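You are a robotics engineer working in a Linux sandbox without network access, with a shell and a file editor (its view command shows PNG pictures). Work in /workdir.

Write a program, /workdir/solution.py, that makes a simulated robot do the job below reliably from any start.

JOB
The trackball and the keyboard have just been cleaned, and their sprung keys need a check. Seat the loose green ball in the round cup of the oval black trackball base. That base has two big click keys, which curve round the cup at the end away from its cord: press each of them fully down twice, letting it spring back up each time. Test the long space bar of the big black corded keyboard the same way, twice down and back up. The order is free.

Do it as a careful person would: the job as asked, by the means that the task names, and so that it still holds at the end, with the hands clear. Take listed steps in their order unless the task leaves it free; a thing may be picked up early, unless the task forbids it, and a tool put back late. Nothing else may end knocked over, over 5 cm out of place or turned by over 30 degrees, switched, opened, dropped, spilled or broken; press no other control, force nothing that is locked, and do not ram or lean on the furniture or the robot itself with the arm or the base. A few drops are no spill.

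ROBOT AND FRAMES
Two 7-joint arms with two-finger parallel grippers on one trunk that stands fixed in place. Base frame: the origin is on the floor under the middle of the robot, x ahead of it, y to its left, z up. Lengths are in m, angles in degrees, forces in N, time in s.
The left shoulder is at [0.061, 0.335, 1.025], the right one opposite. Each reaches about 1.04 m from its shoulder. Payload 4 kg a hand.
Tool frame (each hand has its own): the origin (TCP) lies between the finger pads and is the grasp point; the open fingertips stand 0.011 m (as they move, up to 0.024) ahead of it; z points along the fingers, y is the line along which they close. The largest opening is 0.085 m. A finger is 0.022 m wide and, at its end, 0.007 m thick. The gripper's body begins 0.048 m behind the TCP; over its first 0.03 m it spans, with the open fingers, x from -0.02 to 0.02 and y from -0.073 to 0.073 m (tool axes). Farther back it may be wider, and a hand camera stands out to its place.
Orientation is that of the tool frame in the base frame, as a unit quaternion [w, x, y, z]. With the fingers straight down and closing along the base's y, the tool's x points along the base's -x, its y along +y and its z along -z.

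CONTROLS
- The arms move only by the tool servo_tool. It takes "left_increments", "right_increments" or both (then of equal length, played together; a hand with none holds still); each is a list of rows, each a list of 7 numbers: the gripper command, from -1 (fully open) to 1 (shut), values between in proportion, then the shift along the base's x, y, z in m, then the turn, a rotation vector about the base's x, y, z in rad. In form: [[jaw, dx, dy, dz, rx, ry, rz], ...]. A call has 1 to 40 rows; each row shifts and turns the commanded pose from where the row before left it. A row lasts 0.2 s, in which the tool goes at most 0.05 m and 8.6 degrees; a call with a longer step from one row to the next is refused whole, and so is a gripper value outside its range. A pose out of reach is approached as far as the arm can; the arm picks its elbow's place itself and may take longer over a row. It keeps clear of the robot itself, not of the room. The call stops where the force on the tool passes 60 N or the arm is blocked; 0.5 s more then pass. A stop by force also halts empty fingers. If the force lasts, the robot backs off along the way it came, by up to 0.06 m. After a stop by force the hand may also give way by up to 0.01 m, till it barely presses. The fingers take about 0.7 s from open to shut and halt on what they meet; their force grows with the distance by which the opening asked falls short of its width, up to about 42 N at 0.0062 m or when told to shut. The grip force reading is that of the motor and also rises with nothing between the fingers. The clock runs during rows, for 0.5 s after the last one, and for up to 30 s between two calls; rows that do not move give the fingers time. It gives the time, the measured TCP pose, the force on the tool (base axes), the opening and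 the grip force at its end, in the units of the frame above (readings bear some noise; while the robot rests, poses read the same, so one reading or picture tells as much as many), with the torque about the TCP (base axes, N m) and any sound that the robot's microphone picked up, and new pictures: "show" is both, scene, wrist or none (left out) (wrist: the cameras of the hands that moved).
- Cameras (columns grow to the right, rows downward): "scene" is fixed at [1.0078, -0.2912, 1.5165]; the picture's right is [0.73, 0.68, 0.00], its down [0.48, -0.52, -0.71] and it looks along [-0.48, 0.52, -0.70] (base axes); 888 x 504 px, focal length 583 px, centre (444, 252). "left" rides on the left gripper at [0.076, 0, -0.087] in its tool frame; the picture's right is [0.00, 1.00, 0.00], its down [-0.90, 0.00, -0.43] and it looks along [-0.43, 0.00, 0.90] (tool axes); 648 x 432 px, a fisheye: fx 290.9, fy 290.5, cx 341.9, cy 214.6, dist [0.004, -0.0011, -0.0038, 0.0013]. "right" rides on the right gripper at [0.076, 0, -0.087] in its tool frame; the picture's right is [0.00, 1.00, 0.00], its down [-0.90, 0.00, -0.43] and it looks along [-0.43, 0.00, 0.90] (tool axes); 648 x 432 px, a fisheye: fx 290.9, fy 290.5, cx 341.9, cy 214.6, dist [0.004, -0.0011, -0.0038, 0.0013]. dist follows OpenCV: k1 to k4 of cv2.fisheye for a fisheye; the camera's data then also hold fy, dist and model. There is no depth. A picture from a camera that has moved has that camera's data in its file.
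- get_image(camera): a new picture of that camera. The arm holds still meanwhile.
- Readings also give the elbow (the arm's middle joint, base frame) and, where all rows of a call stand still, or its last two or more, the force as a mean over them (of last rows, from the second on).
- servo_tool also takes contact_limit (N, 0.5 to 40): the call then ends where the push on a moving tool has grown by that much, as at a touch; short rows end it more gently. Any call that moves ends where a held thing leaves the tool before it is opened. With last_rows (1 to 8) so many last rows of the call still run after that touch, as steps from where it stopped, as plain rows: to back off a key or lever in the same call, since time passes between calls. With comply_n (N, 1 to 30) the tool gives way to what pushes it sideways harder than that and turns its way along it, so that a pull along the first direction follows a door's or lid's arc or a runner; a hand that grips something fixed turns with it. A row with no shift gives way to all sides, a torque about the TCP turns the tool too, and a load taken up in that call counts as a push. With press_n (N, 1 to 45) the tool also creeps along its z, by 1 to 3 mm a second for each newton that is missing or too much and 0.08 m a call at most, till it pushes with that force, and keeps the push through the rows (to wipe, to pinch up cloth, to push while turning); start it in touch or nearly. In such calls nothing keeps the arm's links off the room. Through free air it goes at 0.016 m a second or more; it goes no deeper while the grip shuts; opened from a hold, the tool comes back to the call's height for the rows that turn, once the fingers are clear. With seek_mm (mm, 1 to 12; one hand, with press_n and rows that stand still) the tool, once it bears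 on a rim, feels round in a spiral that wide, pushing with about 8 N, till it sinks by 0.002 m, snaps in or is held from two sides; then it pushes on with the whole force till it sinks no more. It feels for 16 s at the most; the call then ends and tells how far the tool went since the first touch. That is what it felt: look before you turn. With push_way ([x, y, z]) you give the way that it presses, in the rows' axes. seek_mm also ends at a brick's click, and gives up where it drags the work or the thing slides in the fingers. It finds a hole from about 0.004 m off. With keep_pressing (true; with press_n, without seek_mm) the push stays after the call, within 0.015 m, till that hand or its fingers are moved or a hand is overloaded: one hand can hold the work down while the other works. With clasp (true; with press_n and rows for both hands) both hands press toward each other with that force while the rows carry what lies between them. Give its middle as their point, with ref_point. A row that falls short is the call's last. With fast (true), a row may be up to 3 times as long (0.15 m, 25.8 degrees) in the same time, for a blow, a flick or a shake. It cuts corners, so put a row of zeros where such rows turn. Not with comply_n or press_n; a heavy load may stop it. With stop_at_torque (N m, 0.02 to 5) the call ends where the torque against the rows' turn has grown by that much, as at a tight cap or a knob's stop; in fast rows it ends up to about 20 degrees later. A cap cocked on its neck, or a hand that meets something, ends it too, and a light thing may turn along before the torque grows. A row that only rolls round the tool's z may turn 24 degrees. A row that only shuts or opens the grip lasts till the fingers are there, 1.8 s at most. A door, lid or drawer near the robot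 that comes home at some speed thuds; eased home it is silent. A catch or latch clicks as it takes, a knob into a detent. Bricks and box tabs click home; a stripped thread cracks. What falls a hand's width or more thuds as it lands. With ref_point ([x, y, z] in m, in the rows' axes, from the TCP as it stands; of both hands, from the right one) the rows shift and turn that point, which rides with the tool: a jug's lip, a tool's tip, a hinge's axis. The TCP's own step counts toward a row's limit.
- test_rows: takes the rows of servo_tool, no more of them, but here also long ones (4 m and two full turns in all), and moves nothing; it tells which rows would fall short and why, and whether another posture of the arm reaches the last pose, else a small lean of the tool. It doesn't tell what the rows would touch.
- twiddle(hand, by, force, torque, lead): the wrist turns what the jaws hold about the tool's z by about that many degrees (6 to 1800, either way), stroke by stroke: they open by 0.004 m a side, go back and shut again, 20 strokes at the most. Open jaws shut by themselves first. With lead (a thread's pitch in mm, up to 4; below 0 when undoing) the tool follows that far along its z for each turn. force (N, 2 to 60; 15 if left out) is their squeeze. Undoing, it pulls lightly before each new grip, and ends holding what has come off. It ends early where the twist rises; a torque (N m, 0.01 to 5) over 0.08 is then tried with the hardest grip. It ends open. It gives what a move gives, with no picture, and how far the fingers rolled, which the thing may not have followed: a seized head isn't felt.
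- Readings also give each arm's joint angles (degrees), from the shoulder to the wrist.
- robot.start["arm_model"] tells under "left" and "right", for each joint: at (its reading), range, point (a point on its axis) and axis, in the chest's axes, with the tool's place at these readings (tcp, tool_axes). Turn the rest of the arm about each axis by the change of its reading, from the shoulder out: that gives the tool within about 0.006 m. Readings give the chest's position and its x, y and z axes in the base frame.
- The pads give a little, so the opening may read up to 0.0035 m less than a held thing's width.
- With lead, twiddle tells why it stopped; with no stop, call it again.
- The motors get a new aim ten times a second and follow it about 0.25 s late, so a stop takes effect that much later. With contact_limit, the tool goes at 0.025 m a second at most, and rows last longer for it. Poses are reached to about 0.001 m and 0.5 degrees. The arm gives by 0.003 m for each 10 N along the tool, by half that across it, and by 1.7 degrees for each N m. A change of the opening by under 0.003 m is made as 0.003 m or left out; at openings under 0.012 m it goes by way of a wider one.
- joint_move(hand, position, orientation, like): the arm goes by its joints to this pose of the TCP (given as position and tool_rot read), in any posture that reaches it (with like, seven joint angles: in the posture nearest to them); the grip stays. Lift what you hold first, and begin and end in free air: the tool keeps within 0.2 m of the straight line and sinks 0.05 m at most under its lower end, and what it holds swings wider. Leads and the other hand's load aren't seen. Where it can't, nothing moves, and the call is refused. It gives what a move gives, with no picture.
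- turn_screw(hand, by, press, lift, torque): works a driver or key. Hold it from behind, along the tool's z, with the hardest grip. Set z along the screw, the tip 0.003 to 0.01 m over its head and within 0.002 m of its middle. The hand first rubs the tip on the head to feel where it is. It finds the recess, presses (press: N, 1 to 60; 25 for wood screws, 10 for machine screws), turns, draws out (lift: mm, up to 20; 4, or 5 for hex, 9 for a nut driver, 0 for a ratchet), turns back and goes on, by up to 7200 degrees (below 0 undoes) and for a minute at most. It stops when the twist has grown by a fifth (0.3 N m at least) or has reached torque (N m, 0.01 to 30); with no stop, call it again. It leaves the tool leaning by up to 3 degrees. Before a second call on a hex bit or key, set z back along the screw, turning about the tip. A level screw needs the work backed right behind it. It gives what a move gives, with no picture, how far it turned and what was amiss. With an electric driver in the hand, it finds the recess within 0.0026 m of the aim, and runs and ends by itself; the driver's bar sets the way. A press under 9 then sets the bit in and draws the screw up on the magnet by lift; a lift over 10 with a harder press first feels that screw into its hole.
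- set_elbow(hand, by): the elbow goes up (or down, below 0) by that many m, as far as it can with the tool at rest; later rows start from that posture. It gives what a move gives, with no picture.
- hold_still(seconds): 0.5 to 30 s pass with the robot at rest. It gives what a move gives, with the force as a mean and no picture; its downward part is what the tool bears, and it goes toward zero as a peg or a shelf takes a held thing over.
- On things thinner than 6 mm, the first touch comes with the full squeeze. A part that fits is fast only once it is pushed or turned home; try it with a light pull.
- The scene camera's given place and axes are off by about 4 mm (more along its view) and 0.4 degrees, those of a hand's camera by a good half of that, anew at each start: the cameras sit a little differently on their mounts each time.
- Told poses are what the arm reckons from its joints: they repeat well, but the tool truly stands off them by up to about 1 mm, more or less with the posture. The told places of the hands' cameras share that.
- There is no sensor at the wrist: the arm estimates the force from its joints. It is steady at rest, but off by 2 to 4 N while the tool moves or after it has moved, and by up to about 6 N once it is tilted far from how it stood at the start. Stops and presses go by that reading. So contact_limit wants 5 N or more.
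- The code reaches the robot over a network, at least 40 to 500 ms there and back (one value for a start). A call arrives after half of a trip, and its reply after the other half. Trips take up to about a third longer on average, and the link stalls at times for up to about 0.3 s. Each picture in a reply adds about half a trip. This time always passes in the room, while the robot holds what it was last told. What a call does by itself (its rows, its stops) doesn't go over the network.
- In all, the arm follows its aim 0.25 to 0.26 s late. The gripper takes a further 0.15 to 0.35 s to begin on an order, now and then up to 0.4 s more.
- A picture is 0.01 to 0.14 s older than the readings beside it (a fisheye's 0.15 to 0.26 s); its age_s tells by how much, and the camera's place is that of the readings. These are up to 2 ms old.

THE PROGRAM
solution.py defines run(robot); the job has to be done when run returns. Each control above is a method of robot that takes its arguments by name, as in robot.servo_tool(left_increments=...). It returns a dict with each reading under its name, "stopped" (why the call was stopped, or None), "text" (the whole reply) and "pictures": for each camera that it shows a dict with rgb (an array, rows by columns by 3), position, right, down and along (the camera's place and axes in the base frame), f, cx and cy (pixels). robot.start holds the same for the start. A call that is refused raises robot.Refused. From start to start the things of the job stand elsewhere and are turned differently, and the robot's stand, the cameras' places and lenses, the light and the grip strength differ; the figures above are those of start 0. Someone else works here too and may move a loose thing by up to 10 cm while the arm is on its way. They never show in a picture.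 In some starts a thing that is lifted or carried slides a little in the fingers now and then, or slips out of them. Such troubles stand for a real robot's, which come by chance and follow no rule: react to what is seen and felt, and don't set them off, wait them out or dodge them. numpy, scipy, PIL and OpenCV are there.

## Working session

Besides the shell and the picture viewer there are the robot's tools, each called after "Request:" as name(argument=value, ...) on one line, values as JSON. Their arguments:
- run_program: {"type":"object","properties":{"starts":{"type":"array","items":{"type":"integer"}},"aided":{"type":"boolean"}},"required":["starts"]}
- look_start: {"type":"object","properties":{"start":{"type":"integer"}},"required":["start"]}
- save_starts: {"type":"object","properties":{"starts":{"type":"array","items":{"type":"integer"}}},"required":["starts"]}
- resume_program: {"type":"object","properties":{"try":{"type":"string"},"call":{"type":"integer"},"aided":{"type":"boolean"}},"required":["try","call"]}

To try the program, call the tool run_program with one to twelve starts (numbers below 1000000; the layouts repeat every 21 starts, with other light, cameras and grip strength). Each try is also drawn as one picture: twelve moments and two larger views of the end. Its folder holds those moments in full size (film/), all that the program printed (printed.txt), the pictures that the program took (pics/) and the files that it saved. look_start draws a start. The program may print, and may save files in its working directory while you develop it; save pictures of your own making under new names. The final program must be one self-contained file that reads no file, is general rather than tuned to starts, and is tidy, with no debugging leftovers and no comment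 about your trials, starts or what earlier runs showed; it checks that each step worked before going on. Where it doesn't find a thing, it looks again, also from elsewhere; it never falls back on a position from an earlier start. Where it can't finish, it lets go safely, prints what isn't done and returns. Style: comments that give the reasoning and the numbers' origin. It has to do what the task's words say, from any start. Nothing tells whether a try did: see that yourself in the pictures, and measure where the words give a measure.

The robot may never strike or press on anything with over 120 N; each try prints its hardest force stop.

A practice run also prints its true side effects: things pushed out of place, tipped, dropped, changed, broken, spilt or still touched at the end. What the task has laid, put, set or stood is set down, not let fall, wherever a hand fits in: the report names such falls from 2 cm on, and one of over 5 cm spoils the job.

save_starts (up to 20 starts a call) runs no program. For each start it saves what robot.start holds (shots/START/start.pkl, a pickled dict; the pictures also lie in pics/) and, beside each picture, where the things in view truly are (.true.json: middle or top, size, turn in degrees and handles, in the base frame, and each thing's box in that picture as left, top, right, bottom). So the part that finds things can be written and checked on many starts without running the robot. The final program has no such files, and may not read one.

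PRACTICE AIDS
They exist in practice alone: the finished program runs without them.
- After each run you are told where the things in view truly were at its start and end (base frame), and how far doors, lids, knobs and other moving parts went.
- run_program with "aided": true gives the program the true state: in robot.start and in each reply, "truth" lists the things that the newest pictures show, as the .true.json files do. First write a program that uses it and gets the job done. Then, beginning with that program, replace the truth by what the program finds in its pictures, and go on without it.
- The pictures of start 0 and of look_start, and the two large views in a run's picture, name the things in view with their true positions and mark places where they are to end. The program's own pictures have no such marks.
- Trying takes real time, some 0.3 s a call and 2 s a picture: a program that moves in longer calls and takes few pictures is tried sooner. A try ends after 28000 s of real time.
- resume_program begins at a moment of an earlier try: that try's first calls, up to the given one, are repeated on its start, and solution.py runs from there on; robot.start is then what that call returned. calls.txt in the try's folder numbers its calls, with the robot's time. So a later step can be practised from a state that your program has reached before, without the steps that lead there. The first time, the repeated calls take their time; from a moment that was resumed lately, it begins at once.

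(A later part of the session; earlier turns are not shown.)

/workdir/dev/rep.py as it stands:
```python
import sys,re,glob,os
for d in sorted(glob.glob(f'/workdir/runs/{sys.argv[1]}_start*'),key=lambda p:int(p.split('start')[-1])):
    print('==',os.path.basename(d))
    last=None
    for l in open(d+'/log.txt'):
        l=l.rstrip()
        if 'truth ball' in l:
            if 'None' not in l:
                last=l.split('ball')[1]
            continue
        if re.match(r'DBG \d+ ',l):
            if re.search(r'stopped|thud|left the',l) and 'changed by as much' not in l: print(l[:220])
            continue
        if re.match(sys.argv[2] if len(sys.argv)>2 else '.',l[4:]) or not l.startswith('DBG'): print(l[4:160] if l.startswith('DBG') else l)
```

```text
truly, at the start (base frame, m): trackball ball middle [0.47, 0.304, 0.791], turned 76.0 degrees; trackball cup top [0.888, 0.136, 0.775], turned -45.0 degrees; right click key middle [0.878, 0.091, 0.783], slid to -0.0 (shut 0.0, open 0.001); left click key middle [0.842, 0.137, 0.783], slid to -0.0 (shut 0.0, open 0.001); space key middle [0.487, 0.395, 0.788], slid to -0.0 (shut 0.0, open 0.004); letter m key middle [0.525, 0.382, 0.789], slid to -0.0 (shut 0.0, open 0.004); letter n key middle [0.512, 0.396, 0.789], slid to -0.0 (shut 0.0, open 0.004); letter j key middle [0.533, 0.402, 0.79], slid to -0.0 (shut 0.0, open 0.004); comma key middle [0.539, 0.368, 0.789], slid to -0.0 (shut 0.0, open 0.004); letter k key middle [0.546, 0.388, 0.79], slid to -0.0 (shut 0.0, open 0.004); letter h key middle [0.52, 0.416, 0.79], slid to -0.0 (shut 0.0, open 0.004); letter b key middle [0.499, 0.41, 0.789], slid to -0.0 (shut 0.0, open 0.004); letter l key middle [0.559, 0.375, 0.79], slid to -0.0 (shut 0.0, open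 0.004); letter i key middle [0.556, 0.405, 0.791], slid to -0.0 (shut 0.0, open 0.004); letter u key middle [0.543, 0.419, 0.791], slid to -0.0 (shut 0.0, open 0.004); dot key middle [0.552, 0.354, 0.789], slid to -0.0 (shut 0.0, open 0.004)
truly, at the end (base frame, m): trackball ball middle [0.888, 0.138, 0.802], turned 40.0 degrees; trackball cup top [0.888, 0.138, 0.775], turned -46.0 degrees; right click key middle [0.877, 0.093, 0.783], slid to -0.0 (shut 0.0, open 0.001); left click key middle [0.842, 0.14, 0.783], slid to -0.0 (shut 0.0, open 0.001); space key middle [0.487, 0.395, 0.788], slid to -0.0 (shut 0.0, open 0.004); control key middle [0.405, 0.481, 0.788], slid to -0.0 (shut 0.0, open 0.004); shift key middle [0.426, 0.487, 0.789], slid to -0.0 (shut 0.0, open 0.004); system key middle [0.421, 0.464, 0.788], slid to -0.0 (shut 0.0, open 0.004); caps key middle [0.436, 0.504, 0.79], slid to -0.0 (shut 0.0, open 0.004); alt key middle [0.438, 0.447, 0.788], slid to -0.0 (shut 0.0, open 0.004); tab key middle [0.448, 0.519, 0.791], slid to -0.0 (shut 0.0, open 0.004); letter z key middle [0.447, 0.465, 0.789], slid to -0.0 (shut 0.0, open 0.004); letter a key middle [0.454, 0.485, 0.79], slid to -0.0 (shut 0.0, open 0.004); backtick key middle [0.459, 0.536, 0.792], slid to -0.0 (shut 0.0, open 0.004); letter q key middle [0.465, 0.502, 0.791], slid to -0.0 (shut 0.0, open 0.004); letter x key middle [0.46, 0.451, 0.789], slid to -0.0 (shut 0.0, open 0.004)
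truly, parts that move: right click key slides from 0 (shut) to 1 (open) mm: -0 at the start, -0 to -0 on the way, -0 at the end; left click key slides from 0 (shut) to 1 (open) mm: -0 at the start, -0 to -0 on the way, -0 at the end; space key slides from 0 (shut) to 4 (open) mm: -0 at the start, -0 to -0 on the way, -0 at the end; letter m key slides from 0 (shut) to 4 (open) mm: -0 at the start, -0 to -0 on the way, -0 at the end; letter n key slides from 0 (shut) to 4 (open) mm: -0 at the start, -0 to -0 on the way, -0 at the end; letter j key slides from 0 (shut) to 4 (open) mm: -0 at the start, -0 to -0 on the way, -0 at the end; comma key slides from 0 (shut) to 4 (open) mm: -0 at the start, -0 to -0 on the way, -0 at the end; letter k key slides from 0 (shut) to 4 (open) mm: -0 at the start, -0 to -0 on the way, -0 at the end
done: space bar pressed twice
done: left click key pressed twice
done: right click key pressed twice
done: ball seated
done: hands clear

start 44: the program ran to its end; ended at 157 s after 65 calls; force stops 0; side effects: none; picture: runs/032_start44/film.png
truly, at the start (base frame, m): trackball ball middle [0.467, 0.372, 0.791], turned 93.0 degrees; trackball cup top [0.958, 0.137, 0.775], turned -45.0 degrees; right click key middle [0.948, 0.092, 0.783], slid to -0.0 (shut 0.0, open 0.001); left click key middle [0.912, 0.138, 0.783], slid to -0.0 (shut 0.0, open 0.001); space key middle [0.558, 0.395, 0.788], slid to -0.0 (shut 0.0, open 0.004); alt key middle [0.508, 0.447, 0.788], slid to -0.0 (shut 0.0, open 0.004); letter c key middle [0.544, 0.438, 0.789], slid to -0.0 (shut 0.0, open 0.004); letter v key middle [0.557, 0.424, 0.789], slid to -0.0 (shut 0.0, open 0.004); system key middle [0.492, 0.464, 0.788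], slid to -0.0 (shut 0.0, open 0.004); letter x key middle [0.53, 0.451, 0.789], slid to -0.0 (shut 0.0, open 0.004); letter b key middle [0.57, 0.41, 0.789], slid to -0.0 (shut 0.0, open 0.004); letter z key middle [0.517, 0.465, 0.789], slid to -0.0 (shut 0.0, open 0.004); letter n key middle [0.583, 0.396, 0.789], slid to -0.0 (shut 0.0, open 0.004); letter f key middle [0.564, 0.444, 0.79], slid to -0.0 (shut 0.0, open 0.004); control key middle [0.476, 0.481, 0.788], slid to -0.0 (shut 0.0, open 0.004); letter d key middle [0.551, 0.458, 0.79], slid to -0.0 (shut 0.0, open 0.004)
truly, at the end (base frame, m): trackball ball middle [0.958, 0.137, 0.802], turned 68.0 degrees; trackball cup top [0.959, 0.137, 0.775], turned -45.0 degrees; right click key middle [0.948, 0.092, 0.783], slid to -0.0 (shut 0.0, open 0.001); left click key middle [0.912, 0.138, 0.783], slid to -0.0 (shut 0.0, open 0.001); space key middle [0.558, 0.395, 0.788], slid to -0.0 (shut 0.0, open 0.004); control key middle [0.476, 0.481, 0.788], slid to -0.0 (shut 0.0, open 0.004); system key middle [0.492, 0.464, 0.788], slid to -0.0 (shut 0.0, open 0.004); shift key middle [0.496, 0.488, 0.789], slid to -0.0 (shut 0.0, open 0.004); caps key middle [0.507, 0.504, 0.79], slid to -0.0 (shut 0.0, open 0.004); alt key middle [0.508, 0.447, 0.788], slid to -0.0 (shut 0.0, open 0.004); letter z key middle [0.517, 0.465, 0.789], slid to -0.0 (shut 0.0, open 0.004); tab key middle [0.519, 0.519, 0.791], slid to -0.0 (shut 0.0, open 0.004); letter a key middle [0.525, 0.485, 0.79], slid to -0.0 (shut 0.0, open 0.004); backtick key middle [0.529, 0.536, 0.792], slid to -0.0 (shut 0.0, open 0.004); letter q key middle [0.535, 0.502, 0.791], slid to -0.0 (shut 0.0, open 0.004); letter x key middle [0.53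, 0.451, 0.789], slid to -0.0 (shut 0.0, open 0.004)
truly, parts that move: right click key slides from 0 (shut) to 1 (open) mm: -0 at the start, -0 to -0 on the way, -0 at the end; left click key slides from 0 (shut) to 1 (open) mm: -0 at the start, -0 to -0 on the way, -0 at the end; space key slides from 0 (shut) to 4 (open) mm: -0 at the start, -0 to -0 on the way, -0 at the end; alt key slides from 0 (shut) to 4 (open) mm: -0 at the start, -0 to -0 on the way, -0 at the end; letter c key slides from 0 (shut) to 4 (open) mm: -0 at the start, -0 to -0 on the way, -0 at the end; letter v key slides from 0 (shut) to 4 (open) mm: -0 at the start, -0 to -0 on the way, -0 at the end; system key slides from 0 (shut) to 4 (open) mm: -0 at the start, -0 to -0 on the way, -0 at the end; letter x key slides from 0 (shut) to 4 (open) mm: -0 at the start, -0 to -0 on the way, -0 at the end
done: space bar pressed twice
done: left click key pressed twice
done: right click key pressed twice
done: ball seated
done: hands clear

start 45: the program ran to its end; ended at 143 s after 65 calls; force stops 0; side effects: none; picture: runs/032_start45/film.png
truly, at the start (base frame, m): trackball ball middle [0.511, 0.327, 0.791], turned -51.0 degrees; trackball cup top [0.923, 0.172, 0.775], turned -45.0 degrees; right click key middle [0.913, 0.127, 0.783], slid to -0.0 (shut 0.0, open 0.001); left click key middle [0.877, 0.173, 0.783], slid to -0.0 (shut 0.0, open 0.001); space key middle [0.522, 0.43, 0.788], slid to -0.0 (shut 0.0, open 0.004); alt key middle [0.473, 0.482, 0.788], slid to -0.0 (shut 0.0, open 0.004); letter c key middle [0.508, 0.473, 0.789], slid to -0.0 (shut 0.0, open 0.004); letter v key middle [0.521, 0.459, 0.789], slid to -0.0 (shut 0.0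, open 0.004); letter x key middle [0.495, 0.487, 0.789], slid to -0.0 (shut 0.0, open 0.004); letter b key middle [0.535, 0.445, 0.789], slid to -0.0 (shut 0.0, open 0.004); system key middle [0.457, 0.499, 0.788], slid to -0.0 (shut 0.0, open 0.004); letter z key middle [0.482, 0.5, 0.789], slid to -0.0 (shut 0.0, open 0.004); letter f key middle [0.529, 0.479, 0.79], slid to -0.0 (shut 0.0, open 0.004); letter d key middle [0.516, 0.493, 0.79], slid to -0.0 (shut 0.0, open 0.004); letter n key middle [0.548, 0.431, 0.789], slid to -0.0 (shut 0.0, open 0.004); letter g key middle [0.542, 0.465, 0.79], slid to -0.0 (shut 0.0, open 0.004)
truly, at the end (base frame, m): trackball ball middle [0.923, 0.172, 0.802], turned -83.0 degrees; trackball cup top [0.923, 0.172, 0.775], turned -45.0 degrees; right click key middle [0.913, 0.127, 0.783], slid to -0.0 (shut 0.0, open 0.001); left click key middle [0.877, 0.173, 0.783], slid to -0.0 (shut 0.0, open 0.001); space key middle [0.522, 0.43, 0.788], slid to -0.0 (shut 0.0, open 0.004); control key middle [0.44, 0.517, 0.788], slid to -0.0 (shut 0.0, open 0.004); system key middle [0.457, 0.499, 0.788], slid to -0.0 (shut 0.0, open 0.004); shift key middle [0.461, 0.523, 0.789], slid to -0.0 (shut 0.0, open 0.004); alt key middle [0.473, 0.482, 0.788], slid to -0.0 (shut 0.0, open 0.004); caps key middle [0.471, 0.539, 0.79], slid to -0.0 (shut 0.0, open 0.004); letter z key middle [0.482, 0.5, 0.789], slid to -0.0 (shut 0.0, open 0.004); letter a key middle [0.489, 0.52, 0.79], slid to -0.0 (shut 0.0, open 0.004); tab key middle [0.484, 0.554, 0.791], slid to -0.0 (shut 0.0, open 0.004); letter x key middle [0.495, 0.487, 0.789], slid to -0.0 (shut 0.0, open 0.004); letter s key middle [0.503, 0.507, 0.79], slid to -0.0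 (shut 0.0, open 0.004); letter q key middle [0.5, 0.537, 0.791], slid to -0.0 (shut 0.0, open 0.004)
truly, parts that move: right click key slides from 0 (shut) to 1 (open) mm: -0 at the start, -0 to -0 on the way, -0 at the end; left click key slides from 0 (shut) to 1 (open) mm: -0 at the start, -0 to -0 on the way, -0 at the end; space key slides from 0 (shut) to 4 (open) mm: -0 at the start, -0 to -0 on the way, -0 at the end; alt key slides from 0 (shut) to 4 (open) mm: -0 at the start, -0 to -0 on the way, -0 at the end; letter c key slides from 0 (shut) to 4 (open) mm: -0 at the start, -0 to -0 on the way, -0 at the end; letter v key slides from 0 (shut) to 4 (open) mm: -0 at the start, -0 to -0 on the way, -0 at the end; letter x key slides from 0 (shut) to 4 (open) mm: -0 at the start, -0 to -0 on the way, -0 at the end; letter b key slides from 0 (shut) to 4 (open) mm: -0 at the start, -0 to -0 on the way, -0 at the end
done: space bar pressed twice
done: left click key pressed twice
done: right click key pressed twice
done: ball seated
done: hands clear

start 46: the program ran to its end; ended at 146 s after 64 calls; force stops 0; side effects: none; picture: runs/032_start46/film.png
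truly, at the start (base frame, m): trackball ball middle [0.325, 0.499, 0.791], turned 124.0 degrees; trackball cup top [0.888, 0.136, 0.775], turned -45.0 degrees; right click key middle [0.878, 0.091, 0.783], slid to -0.0 (shut 0.0, open 0.001); left click key middle [0.842, 0.137, 0.783], slid to -0.0 (shut 0.0, open 0.001); space key middle [0.487, 0.395, 0.788], slid to -0.0 (shut 0.0, open 0.004); letter v key middle [0.486, 0.424, 0.789], slid to -0.0 (shut 0.0, open 0.004); letter f key middle [0.493, 0.444, 0.79], slid to -0.0 (shut 0.0, open 0.004); letter c key middle [0.473, 0.437, 0.789], slid to -0.0 (shut 0.0, open 0.004); letter g key middle [0.507, 0.43, 0.79], slid to -0.0 (shut 0.0, open 0.004); letter d key middle [0.48, 0.457, 0.79], slid to -0.0 (shut 0.0, open 0.004); letter b key middle [0.499, 0.41, 0.789], slid to -0.0 (shut 0.0, open 0.004); letter x key middle [0.46, 0.451, 0.789], slid to -0.0 (shut 0.0, open 0.004); letter r key middle [0.504, 0.46, 0.791], slid to -0.0 (shut 0.0, open 0.004); letter t key middle [0.517, 0.446, 0.791], slid to -0.0 (shut 0.0, open 0.004); letter e key middle [0.491, 0.474, 0.791], slid to -0.0 (shut 0.0, open 0.004); letter h key middle [0.52, 0.416, 0.79], slid to -0.0 (shut 0.0, open 0.004)
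truly, at the end (base frame, m): trackball ball middle [0.888, 0.137, 0.802], turned 82.0 degrees; trackball cup top [0.888, 0.136, 0.775], turned -45.0 degrees; right click key middle [0.878, 0.091, 0.783], slid to -0.0 (shut 0.0, open 0.001); left click key middle [0.842, 0.137, 0.783], slid to -0.0 (shut 0.0, open 0.001); space key middle [0.487, 0.395, 0.788], slid to -0.0 (shut 0.0, open 0.004); control key middle [0.405, 0.481, 0.788], slid to -0.0 (shut 0.0, open 0.004); shift key middle [0.425, 0.487, 0.789], slid to -0.0 (shut 0.0, open 0.004); system key middle [0.421, 0.464, 0.788], slid to -0.0 (shut 0.0, open 0.004); caps key middle [0.436, 0.504, 0.79], slid to -0.0 (shut 0.0, open 0.004); alt key middle [0.438, 0.447, 0.788], slid to -0.0 (shut 0.0, open 0.004); tab key middle [0.448, 0.519, 0.791], slid to -0.0 (shut 0.0, open 0.004); letter z key middle [0.447, 0.465, 0.789], slid to -0.0 (shut 0.0, open 0.004); letter a key middle [0.454, 0.485, 0.79], slid to -0.0 (shut 0.0, open 0.004); backtick key middle [0.459, 0.536, 0.792], slid to -0.0 (shut 0.0, open 0.004); letter q key middle [0.465, 0.502, 0.791], slid to -0.0 (shut 0.0, open 0.004); letter x key middle [0.46, 0.451, 0.789], slid to -0.0 (shut 0.0, open 0.004)
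truly, parts that move: right click key slides from 0 (shut) to 1 (open) mm: -0 at the start, -0 to -0 on the way, -0 at the end; left click key slides from 0 (shut) to 1 (open) mm: -0 at the start, -0 to -0 on the way, -0 at the end; space key slides from 0 (shut) to 4 (open) mm: -0 at the start, -0 to -0 on the way, -0 at the end; letter v key slides from 0 (shut) to 4 (open) mm: -0 at the start, -0 to -0 on the way, -0 at the end; letter f key slides from 0 (shut) to 4 (open) mm: -0 at the start, -0 to -0 on the way, -0 at the end; letter c key slides from 0 (shut) to 4 (open) mm: -0 at the start, -0 to -0 on the way, -0 at the end; letter g key slides from 0 (shut) to 4 (open) mm: -0 at the start, -0 to -0 on the way, -0 at the end; letter d key slides from 0 (shut) to 4 (open) mm: -0 at the start, -0 to -0 on the way, -0 at the end
done: space bar pressed twice
done: left click key pressed twice
done: right click key pressed twice
done: ball seated
done: hands clear

start 47: the program ran to its end; ended at 147 s after 65 calls; force stops 0; side effects: none; picture: runs/032_start47/film.png
truly, at the start (base frame, m): trackball ball middle [0.484, 0.282, 0.791], turned -170.0 degrees; trackball cup top [0.888, 0.137, 0.775], turned -45.0 degrees; right click key middle [0.877, 0.091, 0.783], slid to -0.0 (shut 0.0, open 0.001); left click key middle [0.841, 0.138, 0.783], slid to -0.0 (shut 0.0, open 0.001); space key middle [0.487, 0.395, 0.788], slid to -0.0 (shut 0.0, open 0.004); second alt key middle [0.536, 0.343, 0.788], slid to -0.0 (shut 0.0, open 0.004); function key middle [0.552, 0.326, 0.788], slid to -0.0 (shut 0.0, open 0.004); letter m key middle [0.525, 0.382, 0.789], slid to -0.0 (shut 0.0, open 0.004); comma key middle [0.538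, 0.368, 0.789], slid to -0.0 (shut 0.0, open 0.004); letter n key middle [0.512, 0.396, 0.789], slid to -0.0 (shut 0.0, open 0.004); dot key middle [0.552, 0.355, 0.789], slid to -0.0 (shut 0.0, open 0.004); letter b key middle [0.499, 0.41, 0.789], slid to -0.0 (shut 0.0, open 0.004); slash key middle [0.565, 0.341, 0.789], slid to -0.0 (shut 0.0, open 0.004); menu key middle [0.569, 0.309, 0.788], slid to -0.0 (shut 0.0, open 0.004); letter v key middle [0.486, 0.424, 0.789], slid to -0.0 (shut 0.0, open 0.004); letter k key middle [0.546, 0.389, 0.79], slid to -0.0 (shut 0.0, open 0.004)
truly, at the end (base frame, m): trackball ball middle [0.888, 0.137, 0.802], turned 157.0 degrees; trackball cup top [0.888, 0.137, 0.775], turned -45.0 degrees; right click key middle [0.878, 0.091, 0.783], slid to -0.0 (shut 0.0, open 0.001); left click key middle [0.842, 0.138, 0.783], slid to -0.0 (shut 0.0, open 0.001); space key middle [0.487, 0.395, 0.788], slid to -0.0 (shut 0.0, open 0.004); control key middle [0.405, 0.481, 0.788], slid to -0.0 (shut 0.0, open 0.004); shift key middle [0.425, 0.488, 0.789], slid to -0.0 (shut 0.0, open 0.004); system key middle [0.421, 0.464, 0.788], slid to -0.0 (shut 0.0, open 0.004); caps key middle [0.436, 0.504, 0.79], slid to -0.0 (shut 0.0, open 0.004); alt key middle [0.438, 0.447, 0.788], slid to -0.0 (shut 0.0, open 0.004); tab key middle [0.448, 0.519, 0.791], slid to -0.0 (shut 0.0, open 0.004); letter z key middle [0.447, 0.465, 0.789], slid to -0.0 (shut 0.0, open 0.004); letter a key middle [0.454, 0.485, 0.79], slid to -0.0 (shut 0.0, open 0.004); backtick key middle [0.459, 0.536, 0.792], slid to -0.0 (shut 0.0, open 0.004); letter q key middle [0.465, 0.502, 0.791], slid to -0.0 (shut 0.0, open 0.004); letter x key middle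 [0.46, 0.451, 0.789], slid to -0.0 (shut 0.0, open 0.004)
truly, parts that move: right click key slides from 0 (shut) to 1 (open) mm: -0 at the start, -0 to -0 on the way, -0 at the end; left click key slides from 0 (shut) to 1 (open) mm: -0 at the start, -0 to -0 on the way, -0 at the end; space key slides from 0 (shut) to 4 (open) mm: -0 at the start, -0 to -0 on the way, -0 at the end; second alt key slides from 0 (shut) to 4 (open) mm: -0 at the start, -0 to -0 on the way, -0 at the end; function key slides from 0 (shut) to 4 (open) mm: -0 at the start, -0 to -0 on the way, -0 at the end; letter m key slides from 0 (shut) to 4 (open) mm: -0 at the start, -0 to -0 on the way, -0 at the end; comma key slides from 0 (shut) to 4 (open) mm: -0 at the start, -0 to -0 on the way, -0 at the end; letter n key slides from 0 (shut) to 4 (open) mm: -0 at the start, -0 to -0 on the way, -0 at the end
done: space bar pressed twice
done: left click key pressed twice
done: right click key pressed twice
done: ball seated
done: hands clear

start 48: the program ran to its end; ended at 135 s after 65 calls; force stops 0; side effects: none; picture: runs/032_start48/film.png
truly, at the start (base frame, m): trackball ball middle [0.492, -0.135, 0.791], turned 124.0 degrees; trackball cup top [0.674, -0.532, 0.775], turned -90.0 degrees; right click key middle [0.635, -0.556, 0.783], slid to -0.0 (shut 0.0, open 0.001); left click key middle [0.642, -0.498, 0.783], slid to -0.0 (shut 0.0, open 0.001); space key middle [0.574, -0.065, 0.788], slid to -0.0 (shut 0.0, open 0.004); wrist rest middle [0.533, -0.516, 0.769], turned -97.0 degrees; alt key middle [0.575, 0.006, 0.788], slid to -0.0 (shut 0.0, open 0.004); system key middle [0.576, 0.03, 0.788], slid to -0.0 (shut 0.0,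 open 0.004); letter c key middle [0.594, -0.025, 0.789], slid to -0.0 (shut 0.0, open 0.004); control key middle [0.577, 0.054, 0.788], slid to -0.0 (shut 0.0, open 0.004); letter v key middle [0.593, -0.044, 0.789], slid to -0.0 (shut 0.0, open 0.004); letter x key middle [0.594, -0.006, 0.789], slid to -0.0 (shut 0.0, open 0.004); letter b key middle [0.593, -0.063, 0.789], slid to -0.0 (shut 0.0, open 0.004); letter z key middle [0.595, 0.013, 0.789], slid to -0.0 (shut 0.0, open 0.004); letter n key middle [0.592, -0.082, 0.789], slid to -0.0 (shut 0.0, open 0.004); second alt key middle [0.572, -0.137, 0.788], slid to -0.0 (shut 0.0, open 0.004)
truly, at the end (base frame, m): trackball ball middle [0.675, -0.532, 0.802], turned 81.0 degrees; trackball cup top [0.674, -0.532, 0.775], turned -90.0 degrees; right click key middle [0.635, -0.556, 0.783], slid to -0.0 (shut 0.0, open 0.001); left click key middle [0.642, -0.498, 0.783], slid to -0.0 (shut 0.0, open 0.001); space key middle [0.574, -0.065, 0.788], slid to -0.0 (shut 0.0, open 0.004); memory key middle [0.428, 0.504, 0.721], slid to -0.0 (shut 0.0, open 0.001); preset four key middle [0.428, 0.519, 0.721], slid to -0.0 (shut 0.0, open 0.001); preset three key middle [0.428, 0.535, 0.721], slid to -0.0 (shut 0.0, open 0.001); wrist rest middle [0.533, -0.516, 0.769], turned -97.0 degrees; preset two key middle [0.428, 0.55, 0.721], slid to -0.0 (shut 0.0, open 0.001); preset one key middle [0.428, 0.566, 0.721], slid to -0.0 (shut 0.0, open 0.001); desk down key middle [0.428, 0.581, 0.721], slid to -0.0 (shut 0.0, open 0.001); desk up key middle [0.428, 0.597, 0.721], slid to -0.0 (shut 0.0, open 0.001); silver laptop lid middle [0.096, -0.782, 0.877], turned to 106.0 degrees (shut 0.0, open 125.0); keypad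 enter key middle [0.576, -0.354, 0.788], slid to -0.0 (shut 0.0, open 0.004); keypad dot key middle [0.566, -0.334, 0.788], slid to -0.0 (shut 0.0, open 0.004)
truly, parts that move: right click key slides from 0 (shut) to 1 (open) mm: -0 at the start, -0 to -0 on the way, -0 at the end; left click key slides from 0 (shut) to 1 (open) mm: -0 at the start, -0 to -0 on the way, -0 at the end; space key slides from 0 (shut) to 4 (open) mm: -0 at the start, -0 to -0 on the way, -0 at the end; alt key slides from 0 (shut) to 4 (open) mm: -0 at the start, -0 to -0 on the way, -0 at the end; system key slides from 0 (shut) to 4 (open) mm: -0 at the start, -0 to -0 on the way, -0 at the end; letter c key slides from 0 (shut) to 4 (open) mm: -0 at the start, -0 to -0 on the way, -0 at the end; control key slides from 0 (shut) to 4 (open) mm: -0 at the start, -0 to -0 on the way, -0 at the end; letter v key slides from 0 (shut) to 4 (open) mm: -0 at the start, -0 to -0 on the way, -0 at the end
done: space bar pressed twice
done: left click key pressed twice
done: right click key pressed twice
done: ball seated
done: hands clear

start 49: the program ran to its end; ended at 157 s after 65 calls; force stops 0; side effects: none; picture: runs/032_start49/film.png
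truly, at the start (base frame, m): trackball ball middle [0.502, 0.323, 0.791], turned 29.0 degrees; trackball cup top [0.923, 0.172, 0.775], turned -45.0 degrees; right click key middle [0.913, 0.127, 0.783], slid to -0.0 (shut 0.0, open 0.001); left click key middle [0.877, 0.173, 0.783], slid to -0.0 (shut 0.0, open 0.001); space key middle [0.522, 0.43, 0.788], slid to -0.0 (shut 0.0, open 0.004); second alt key middle [0.571, 0.379, 0.788], slid to -0.0 (shut 0.0, open 0.004); letter b key middle [0.534, 0.445, 0.789], slid to -0.0 (shut 0.0, open 0.004); letter n key middle [0.548, 0.431, 0.789], slid to -0.0 (shut 0.0, open 0.004); letter v key middle [0.521, 0.459, 0.789], slid to -0.0 (shut 0.0, open 0.004); alt key middle [0.473, 0.482, 0.788], slid to -0.0 (shut 0.0, open 0.004); letter m key middle [0.561, 0.418, 0.789], slid to -0.0 (shut 0.0, open 0.004); letter c key middle [0.508, 0.473, 0.789], slid to -0.0 (shut 0.0, open 0.004); comma key middle [0.574, 0.404, 0.789], slid to -0.0 (shut 0.0, open 0.004); function key middle [0.588, 0.361, 0.788], slid to -0.0 (shut 0.0, open 0.004); letter x key middle [0.495, 0.487, 0.789], slid to -0.0 (shut 0.0, open 0.004); dot key middle [0.587, 0.39, 0.789], slid to -0.0 (shut 0.0, open 0.004)
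truly, at the end (base frame, m): trackball ball middle [0.924, 0.172, 0.802], turned 19.0 degrees; trackball cup top [0.923, 0.172, 0.775], turned -45.0 degrees; right click key middle [0.913, 0.127, 0.783], slid to -0.0 (shut 0.0, open 0.001); left click key middle [0.877, 0.173, 0.783], slid to -0.0 (shut 0.0, open 0.001); space key middle [0.522, 0.43, 0.788], slid to -0.0 (shut 0.0, open 0.004); alt key middle [0.473, 0.482, 0.788], slid to -0.0 (shut 0.0, open 0.004); letter x key middle [0.495, 0.487, 0.789], slid to -0.0 (shut 0.0, open 0.004); letter c key middle [0.508, 0.473, 0.789], slid to -0.0 (shut 0.0, open 0.004); letter d key middle [0.516, 0.493, 0.79], slid to -0.0 (shut 0.0, open 0.004); letter v key middle [0.521, 0.459, 0.789], slid to -0.0 (shut 0.0, open 0.004); letter f key middle [0.529, 0.479, 0.79], slid to -0.0 (shut 0.0, open 0.004); letter r key middle [0.539, 0.496, 0.791], slid to -0.0 (shut 0.0, open 0.004); letter b key middle [0.534, 0.445, 0.789], slid to -0.0 (shut 0.0, open 0.004); letter g key middle [0.542, 0.465, 0.79], slid to -0.0 (shut 0.0, open 0.004); four key middle [0.547, 0.516, 0.792], slid to -0.0 (shut 0.0, open 0.004); letter t key middle [0.552, 0.482, 0.791], slid to -0.0 (shut 0.0, open 0.004)
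truly, parts that move: right click key slides from 0 (shut) to 1 (open) mm: -0 at the start, -0 to -0 on the way, -0 at the end; left click key slides from 0 (shut) to 1 (open) mm: -0 at the start, -0 to -0 on the way, -0 at the end; space key slides from 0 (shut) to 4 (open) mm: -0 at the start, -0 to -0 on the way, -0 at the end; second alt key slides from 0 (shut) to 4 (open) mm: -0 at the start, -0 to -0 on the way, -0 at the end; letter b key slides from 0 (shut) to 4 (open) mm: -0 at the start, -0 to -0 on the way, -0 at the end; letter n key slides from 0 (shut) to 4 (open) mm: -0 at the start, -0 to -0 on the way, -0 at the end; letter v key slides from 0 (shut) to 4 (open) mm: -0 at the start, -0 to -0 on the way, -0 at the end; alt key slides from 0 (shut) to 4 (open) mm: -0 at the start, -0 to -0 on the way, -0 at the end
done: space bar pressed twice
done: left click key pressed twice
done: right click key pressed twice
done: ball seated
done: hands clear

start 50: the program ran to its end; ended at 145 s after 65 calls; force stops 0; side effects: none; picture: runs/032_start50/film.png
truly, at the start (base frame, m): trackball ball middle [0.491, 0.154, 0.791], turned -110.0 degrees; trackball cup top [0.674, -0.531, 0.775], turned -90.0 degrees; right click key middle [0.635, -0.556, 0.783], slid to -0.0 (shut 0.0, open 0.001); left click key middle [0.642, -0.498, 0.783], slid to -0.0 (shut 0.0, open 0.001); space key middle [0.574, -0.065, 0.788], slid to -0.0 (shut 0.0, open 0.004); alt key middle [0.575, 0.006, 0.788], slid to -0.0 (shut 0.0, open 0.004); system key middle [0.576, 0.03, 0.788], slid to -0.0 (shut 0.0, open 0.004); letter v key middle [0.593, -0.044, 0.789], slid to -0.0 (shut 0.0, open 0.004); letter b key middle [0.593, -0.063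, 0.789], slid to -0.0 (shut 0.0, open 0.004); letter c key middle [0.594, -0.025, 0.789], slid to -0.0 (shut 0.0, open 0.004); second alt key middle [0.572, -0.137, 0.788], slid to -0.0 (shut 0.0, open 0.004); letter n key middle [0.592, -0.082, 0.789], slid to -0.0 (shut 0.0, open 0.004); letter x key middle [0.594, -0.006, 0.789], slid to -0.0 (shut 0.0, open 0.004); control key middle [0.577, 0.054, 0.788], slid to -0.0 (shut 0.0, open 0.004); letter m key middle [0.592, -0.101, 0.789], slid to -0.0 (shut 0.0, open 0.004); letter z key middle [0.595, 0.013, 0.789], slid to -0.0 (shut 0.0, open 0.004)
truly, at the end (base frame, m): trackball ball middle [0.675, -0.531, 0.802], turned -176.0 degrees; trackball cup top [0.674, -0.531, 0.775], turned -90.0 degrees; right click key middle [0.635, -0.556, 0.783], slid to -0.0 (shut 0.0, open 0.001); left click key middle [0.642, -0.498, 0.783], slid to -0.0 (shut 0.0, open 0.001); space key middle [0.574, -0.065, 0.788], slid to -0.0 (shut 0.0, open 0.004); memory key middle [0.428, 0.504, 0.721], slid to -0.0 (shut 0.0, open 0.001); preset four key middle [0.428, 0.519, 0.721], slid to -0.0 (shut 0.0, open 0.001); wrist rest middle [0.533, -0.516, 0.769], turned -97.0 degrees; preset three key middle [0.428, 0.535, 0.721], slid to -0.0 (shut 0.0, open 0.001); preset two key middle [0.428, 0.55, 0.721], slid to -0.0 (shut 0.0, open 0.001); preset one key middle [0.428, 0.566, 0.721], slid to -0.0 (shut 0.0, open 0.001); desk down key middle [0.428, 0.581, 0.721], slid to -0.0 (shut 0.0, open 0.001); desk up key middle [0.428, 0.597, 0.721], slid to -0.0 (shut 0.0, open 0.001); silver laptop lid middle [0.096, -0.782, 0.877], turned to 106.0 degrees (shut 0.0, open 125.0); keypad enter key middle [0.576, -0.353, 0.788],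 slid to -0.0 (shut 0.0, open 0.004); keypad dot key middle [0.566, -0.334, 0.788], slid to -0.0 (shut 0.0, open 0.004)
truly, parts that move: right click key slides from 0 (shut) to 1 (open) mm: -0 at the start, -0 to -0 on the way, -0 at the end; left click key slides from 0 (shut) to 1 (open) mm: -0 at the start, -0 to -0 on the way, -0 at the end; space key slides from 0 (shut) to 4 (open) mm: -0 at the start, -0 to -0 on the way, -0 at the end; alt key slides from 0 (shut) to 4 (open) mm: -0 at the start, -0 to -0 on the way, -0 at the end; system key slides from 0 (shut) to 4 (open) mm: -0 at the start, -0 to -0 on the way, -0 at the end; letter v key slides from 0 (shut) to 4 (open) mm: -0 at the start, -0 to -0 on the way, -0 at the end; letter b key slides from 0 (shut) to 4 (open) mm: -0 at the start, -0 to -0 on the way, -0 at the end; letter c key slides from 0 (shut) to 4 (open) mm: -0 at the start, -0 to -0 on the way, -0 at the end
done: space bar pressed twice
done: left click key pressed twice
done: right click key pressed twice
done: ball seated
done: hands clear

start 51: the program ran to its end; ended at 140 s after 65 calls; force stops 0; side effects: none; picture: runs/032_start51/film.png
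truly, at the start (base frame, m): trackball ball middle [0.507, 0.315, 0.791], turned 43.0 degrees; trackball cup top [0.923, 0.172, 0.775], turned -45.0 degrees; right click key middle [0.913, 0.127, 0.783], slid to -0.0 (shut 0.0, open 0.001); left click key middle [0.877, 0.173, 0.783], slid to -0.0 (shut 0.0, open 0.001); space key middle [0.522, 0.43, 0.788], slid to -0.0 (shut 0.0, open 0.004); letter b key middle [0.534, 0.445, 0.789], slid to -0.0 (shut 0.0, open 0.004); second alt key middle [0.571, 0.379, 0.788], slid to -0.0 (shut 0.0, open 0.004); alt key middle [0.473, 0.482, 0.788], slid to -0.0 (shut 0.0, open 0.004); letter n key middle [0.548, 0.431, 0.789], slid to -0.0 (shut 0.0, open 0.004); letter v key middle [0.521, 0.459, 0.789], slid to -0.0 (shut 0.0, open 0.004); letter m key middle [0.561, 0.418, 0.789], slid to -0.0 (shut 0.0, open 0.004); letter c key middle [0.508, 0.473, 0.789], slid to -0.0 (shut 0.0, open 0.004); comma key middle [0.574, 0.404, 0.789], slid to -0.0 (shut 0.0, open 0.004); letter x key middle [0.495, 0.487, 0.789], slid to -0.0 (shut 0.0, open 0.004); function key middle [0.588, 0.361, 0.788], slid to -0.0 (shut 0.0, open 0.004); system key middle [0.457, 0.5, 0.788], slid to -0.0 (shut 0.0, open 0.004)
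truly, at the end (base frame, m): trackball ball middle [0.923, 0.173, 0.802], turned 35.0 degrees; trackball cup top [0.923, 0.172, 0.775], turned -45.0 degrees; right click key middle [0.913, 0.127, 0.783], slid to -0.0 (shut 0.0, open 0.001); left click key middle [0.877, 0.173, 0.783], slid to -0.0 (shut 0.0, open 0.001); space key middle [0.522, 0.43, 0.788], slid to -0.0 (shut 0.0, open 0.004); control key middle [0.44, 0.517, 0.788], slid to -0.0 (shut 0.0, open 0.004); system key middle [0.457, 0.5, 0.788], slid to -0.0 (shut 0.0, open 0.004); shift key middle [0.461, 0.523, 0.789], slid to -0.0 (shut 0.0, open 0.004); alt key middle [0.473, 0.482, 0.788], slid to -0.0 (shut 0.0, open 0.004); caps key middle [0.471, 0.54, 0.79], slid to -0.0 (shut 0.0, open 0.004); letter z key middle [0.482, 0.501, 0.789], slid to -0.0 (shut 0.0, open 0.004); letter a key middle [0.489, 0.521, 0.79], slid to -0.0 (shut 0.0, open 0.004); letter x key middle [0.495, 0.487, 0.789], slid to -0.0 (shut 0.0, open 0.004); tab key middle [0.483, 0.555, 0.791], slid to -0.0 (shut 0.0, open 0.004); letter s key middle [0.502, 0.507, 0.79], slid to -0.0 (shut 0.0, open 0.004); letter q key middle [0.5, 0.537, 0.791], slid to -0.0 (shut 0.0, open 0.004)
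truly, parts that move: right click key slides from 0 (shut) to 1 (open) mm: -0 at the start, -0 to -0 on the way, -0 at the end; left click key slides from 0 (shut) to 1 (open) mm: -0 at the start, -0 to -0 on the way, -0 at the end; space key slides from 0 (shut) to 4 (open) mm: -0 at the start, -0 to -0 on the way, -0 at the end; letter b key slides from 0 (shut) to 4 (open) mm: -0 at the start, -0 to -0 on the way, -0 at the end; second alt key slides from 0 (shut) to 4 (open) mm: -0 at the start, -0 to -0 on the way, -0 at the end; alt key slides from 0 (shut) to 4 (open) mm: -0 at the start, -0 to -0 on the way, -0 at the end; letter n key slides from 0 (shut) to 4 (open) mm: -0 at the start, -0 to -0 on the way, -0 at the end; letter v key slides from 0 (shut) to 4 (open) mm: -0 at the start, -0 to -0 on the way, -0 at the end
done: space bar pressed twice
done: left click key pressed twice
done: right click key pressed twice
done: ball seated
done: hands clear
```

```bash
cd /workdir && python3 dev/rep.py 032 'press|lost|seated' | grep -v '^done' | cut -c1-200 | sed 's/stopped: the force on the \(left\|right\) tool changed by as much as.*limit//' | head -120
```

```text
== 032_start40
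press None click True 5.4
press None click True 6.3
press None click True 2.6
press None click, click True 2.8
press None click True -1.3
press None click True 0.1
seated [-0.003  -0.0005  0.0062] [-0.002  -0.0012  0.0385]
== 032_start41
press None click True 2.5
press None click True 2.4
press None click True 4.1
press None click True 4.5
press None click True 1.2
press None click True 1.1
seated [-0.0028  0.0011  0.008 ] [-0.0017 -0.0002  0.0385]
== 032_start42
press None click True 4.7
press None click True 4.5
press None click True 3.4
press None click True 3.6
press None click True 2.3
press None click True 2.3
seated [-0.0025 -0.0004  0.007 ] [-0.0019 -0.0013  0.0385]
== 032_start43
press None click True 4.4
press None click True 3.9
press None click, click True 3.6
press None click True 3.6
press None click True 2.5
press None click True 2.7
seated [-0.0018 -0.0002  0.01  ] [-0.0013 -0.0007  0.0385]
== 032_start44
press None click True 5.6
press None click True 5.6
press None click True 3.8
press None click True 4.8
press None click True 0.4
press None click True -0.3
seated [-0.0032  0.0001  0.0065] [-0.0021 -0.0007  0.0385]
== 032_start45
press None click True 1.0
press None click True 1.1
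press None click True 3.9
press None click True 4.0
press None click True 0.9
press None click True 1.6
seated [-0.0019  0.0003  0.0045] [-0.0013  0.0001  0.0385]
== 032_start46
press None click True 3.1
press None click True 3.0
press None click True 4.1
press None click True 3.6
press None click True 1.3
press None click True 0.7
seated [-0.0017  0.0002  0.008 ] [-0.0014 -0.0003  0.0385]
== 032_start47
press None click True 9.1
press None click True 9.0
press None click True 2.8
press None click True 3.0
press None click True 1.2
press None click True 0.8
seated [-0.0014  0.0001  0.0075] [-0.0014 -0.0007  0.0385]
== 032_start48
press None click True -0.3
press None click True -0.1
press None click True 1.0
press None click True 0.9
press None click True 0.7
press None click True 1.2
seated [-0.0002  0.0005  0.0065] [-0.0015  0.0002  0.0385]
== 032_start49
press None click True 0.8
press None click True 1.6
press None click True 4.6
press None click True 4.7
press None click True 2.0
press None click True 1.1
seated [-0.0008 -0.0006  0.0069] [-0.0007 -0.0016  0.0385]
== 032_start50
press None click True 2.9
press None click True 2.5
press None click True 3.0
press None click True 2.7
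press None click True 3.0
press None click True 3.0
seated [0.0014 0.0014 0.0073] [-0.0006  0.0012  0.0385]
== 032_start51
press None click True 3.0
press None click True 2.9
press None click True 4.3
press None click True 4.1
press None click True 0.1
press None click True 2.0
seated [-0.001   0.0009  0.0063] [-0.001   0.0003  0.0385]
```

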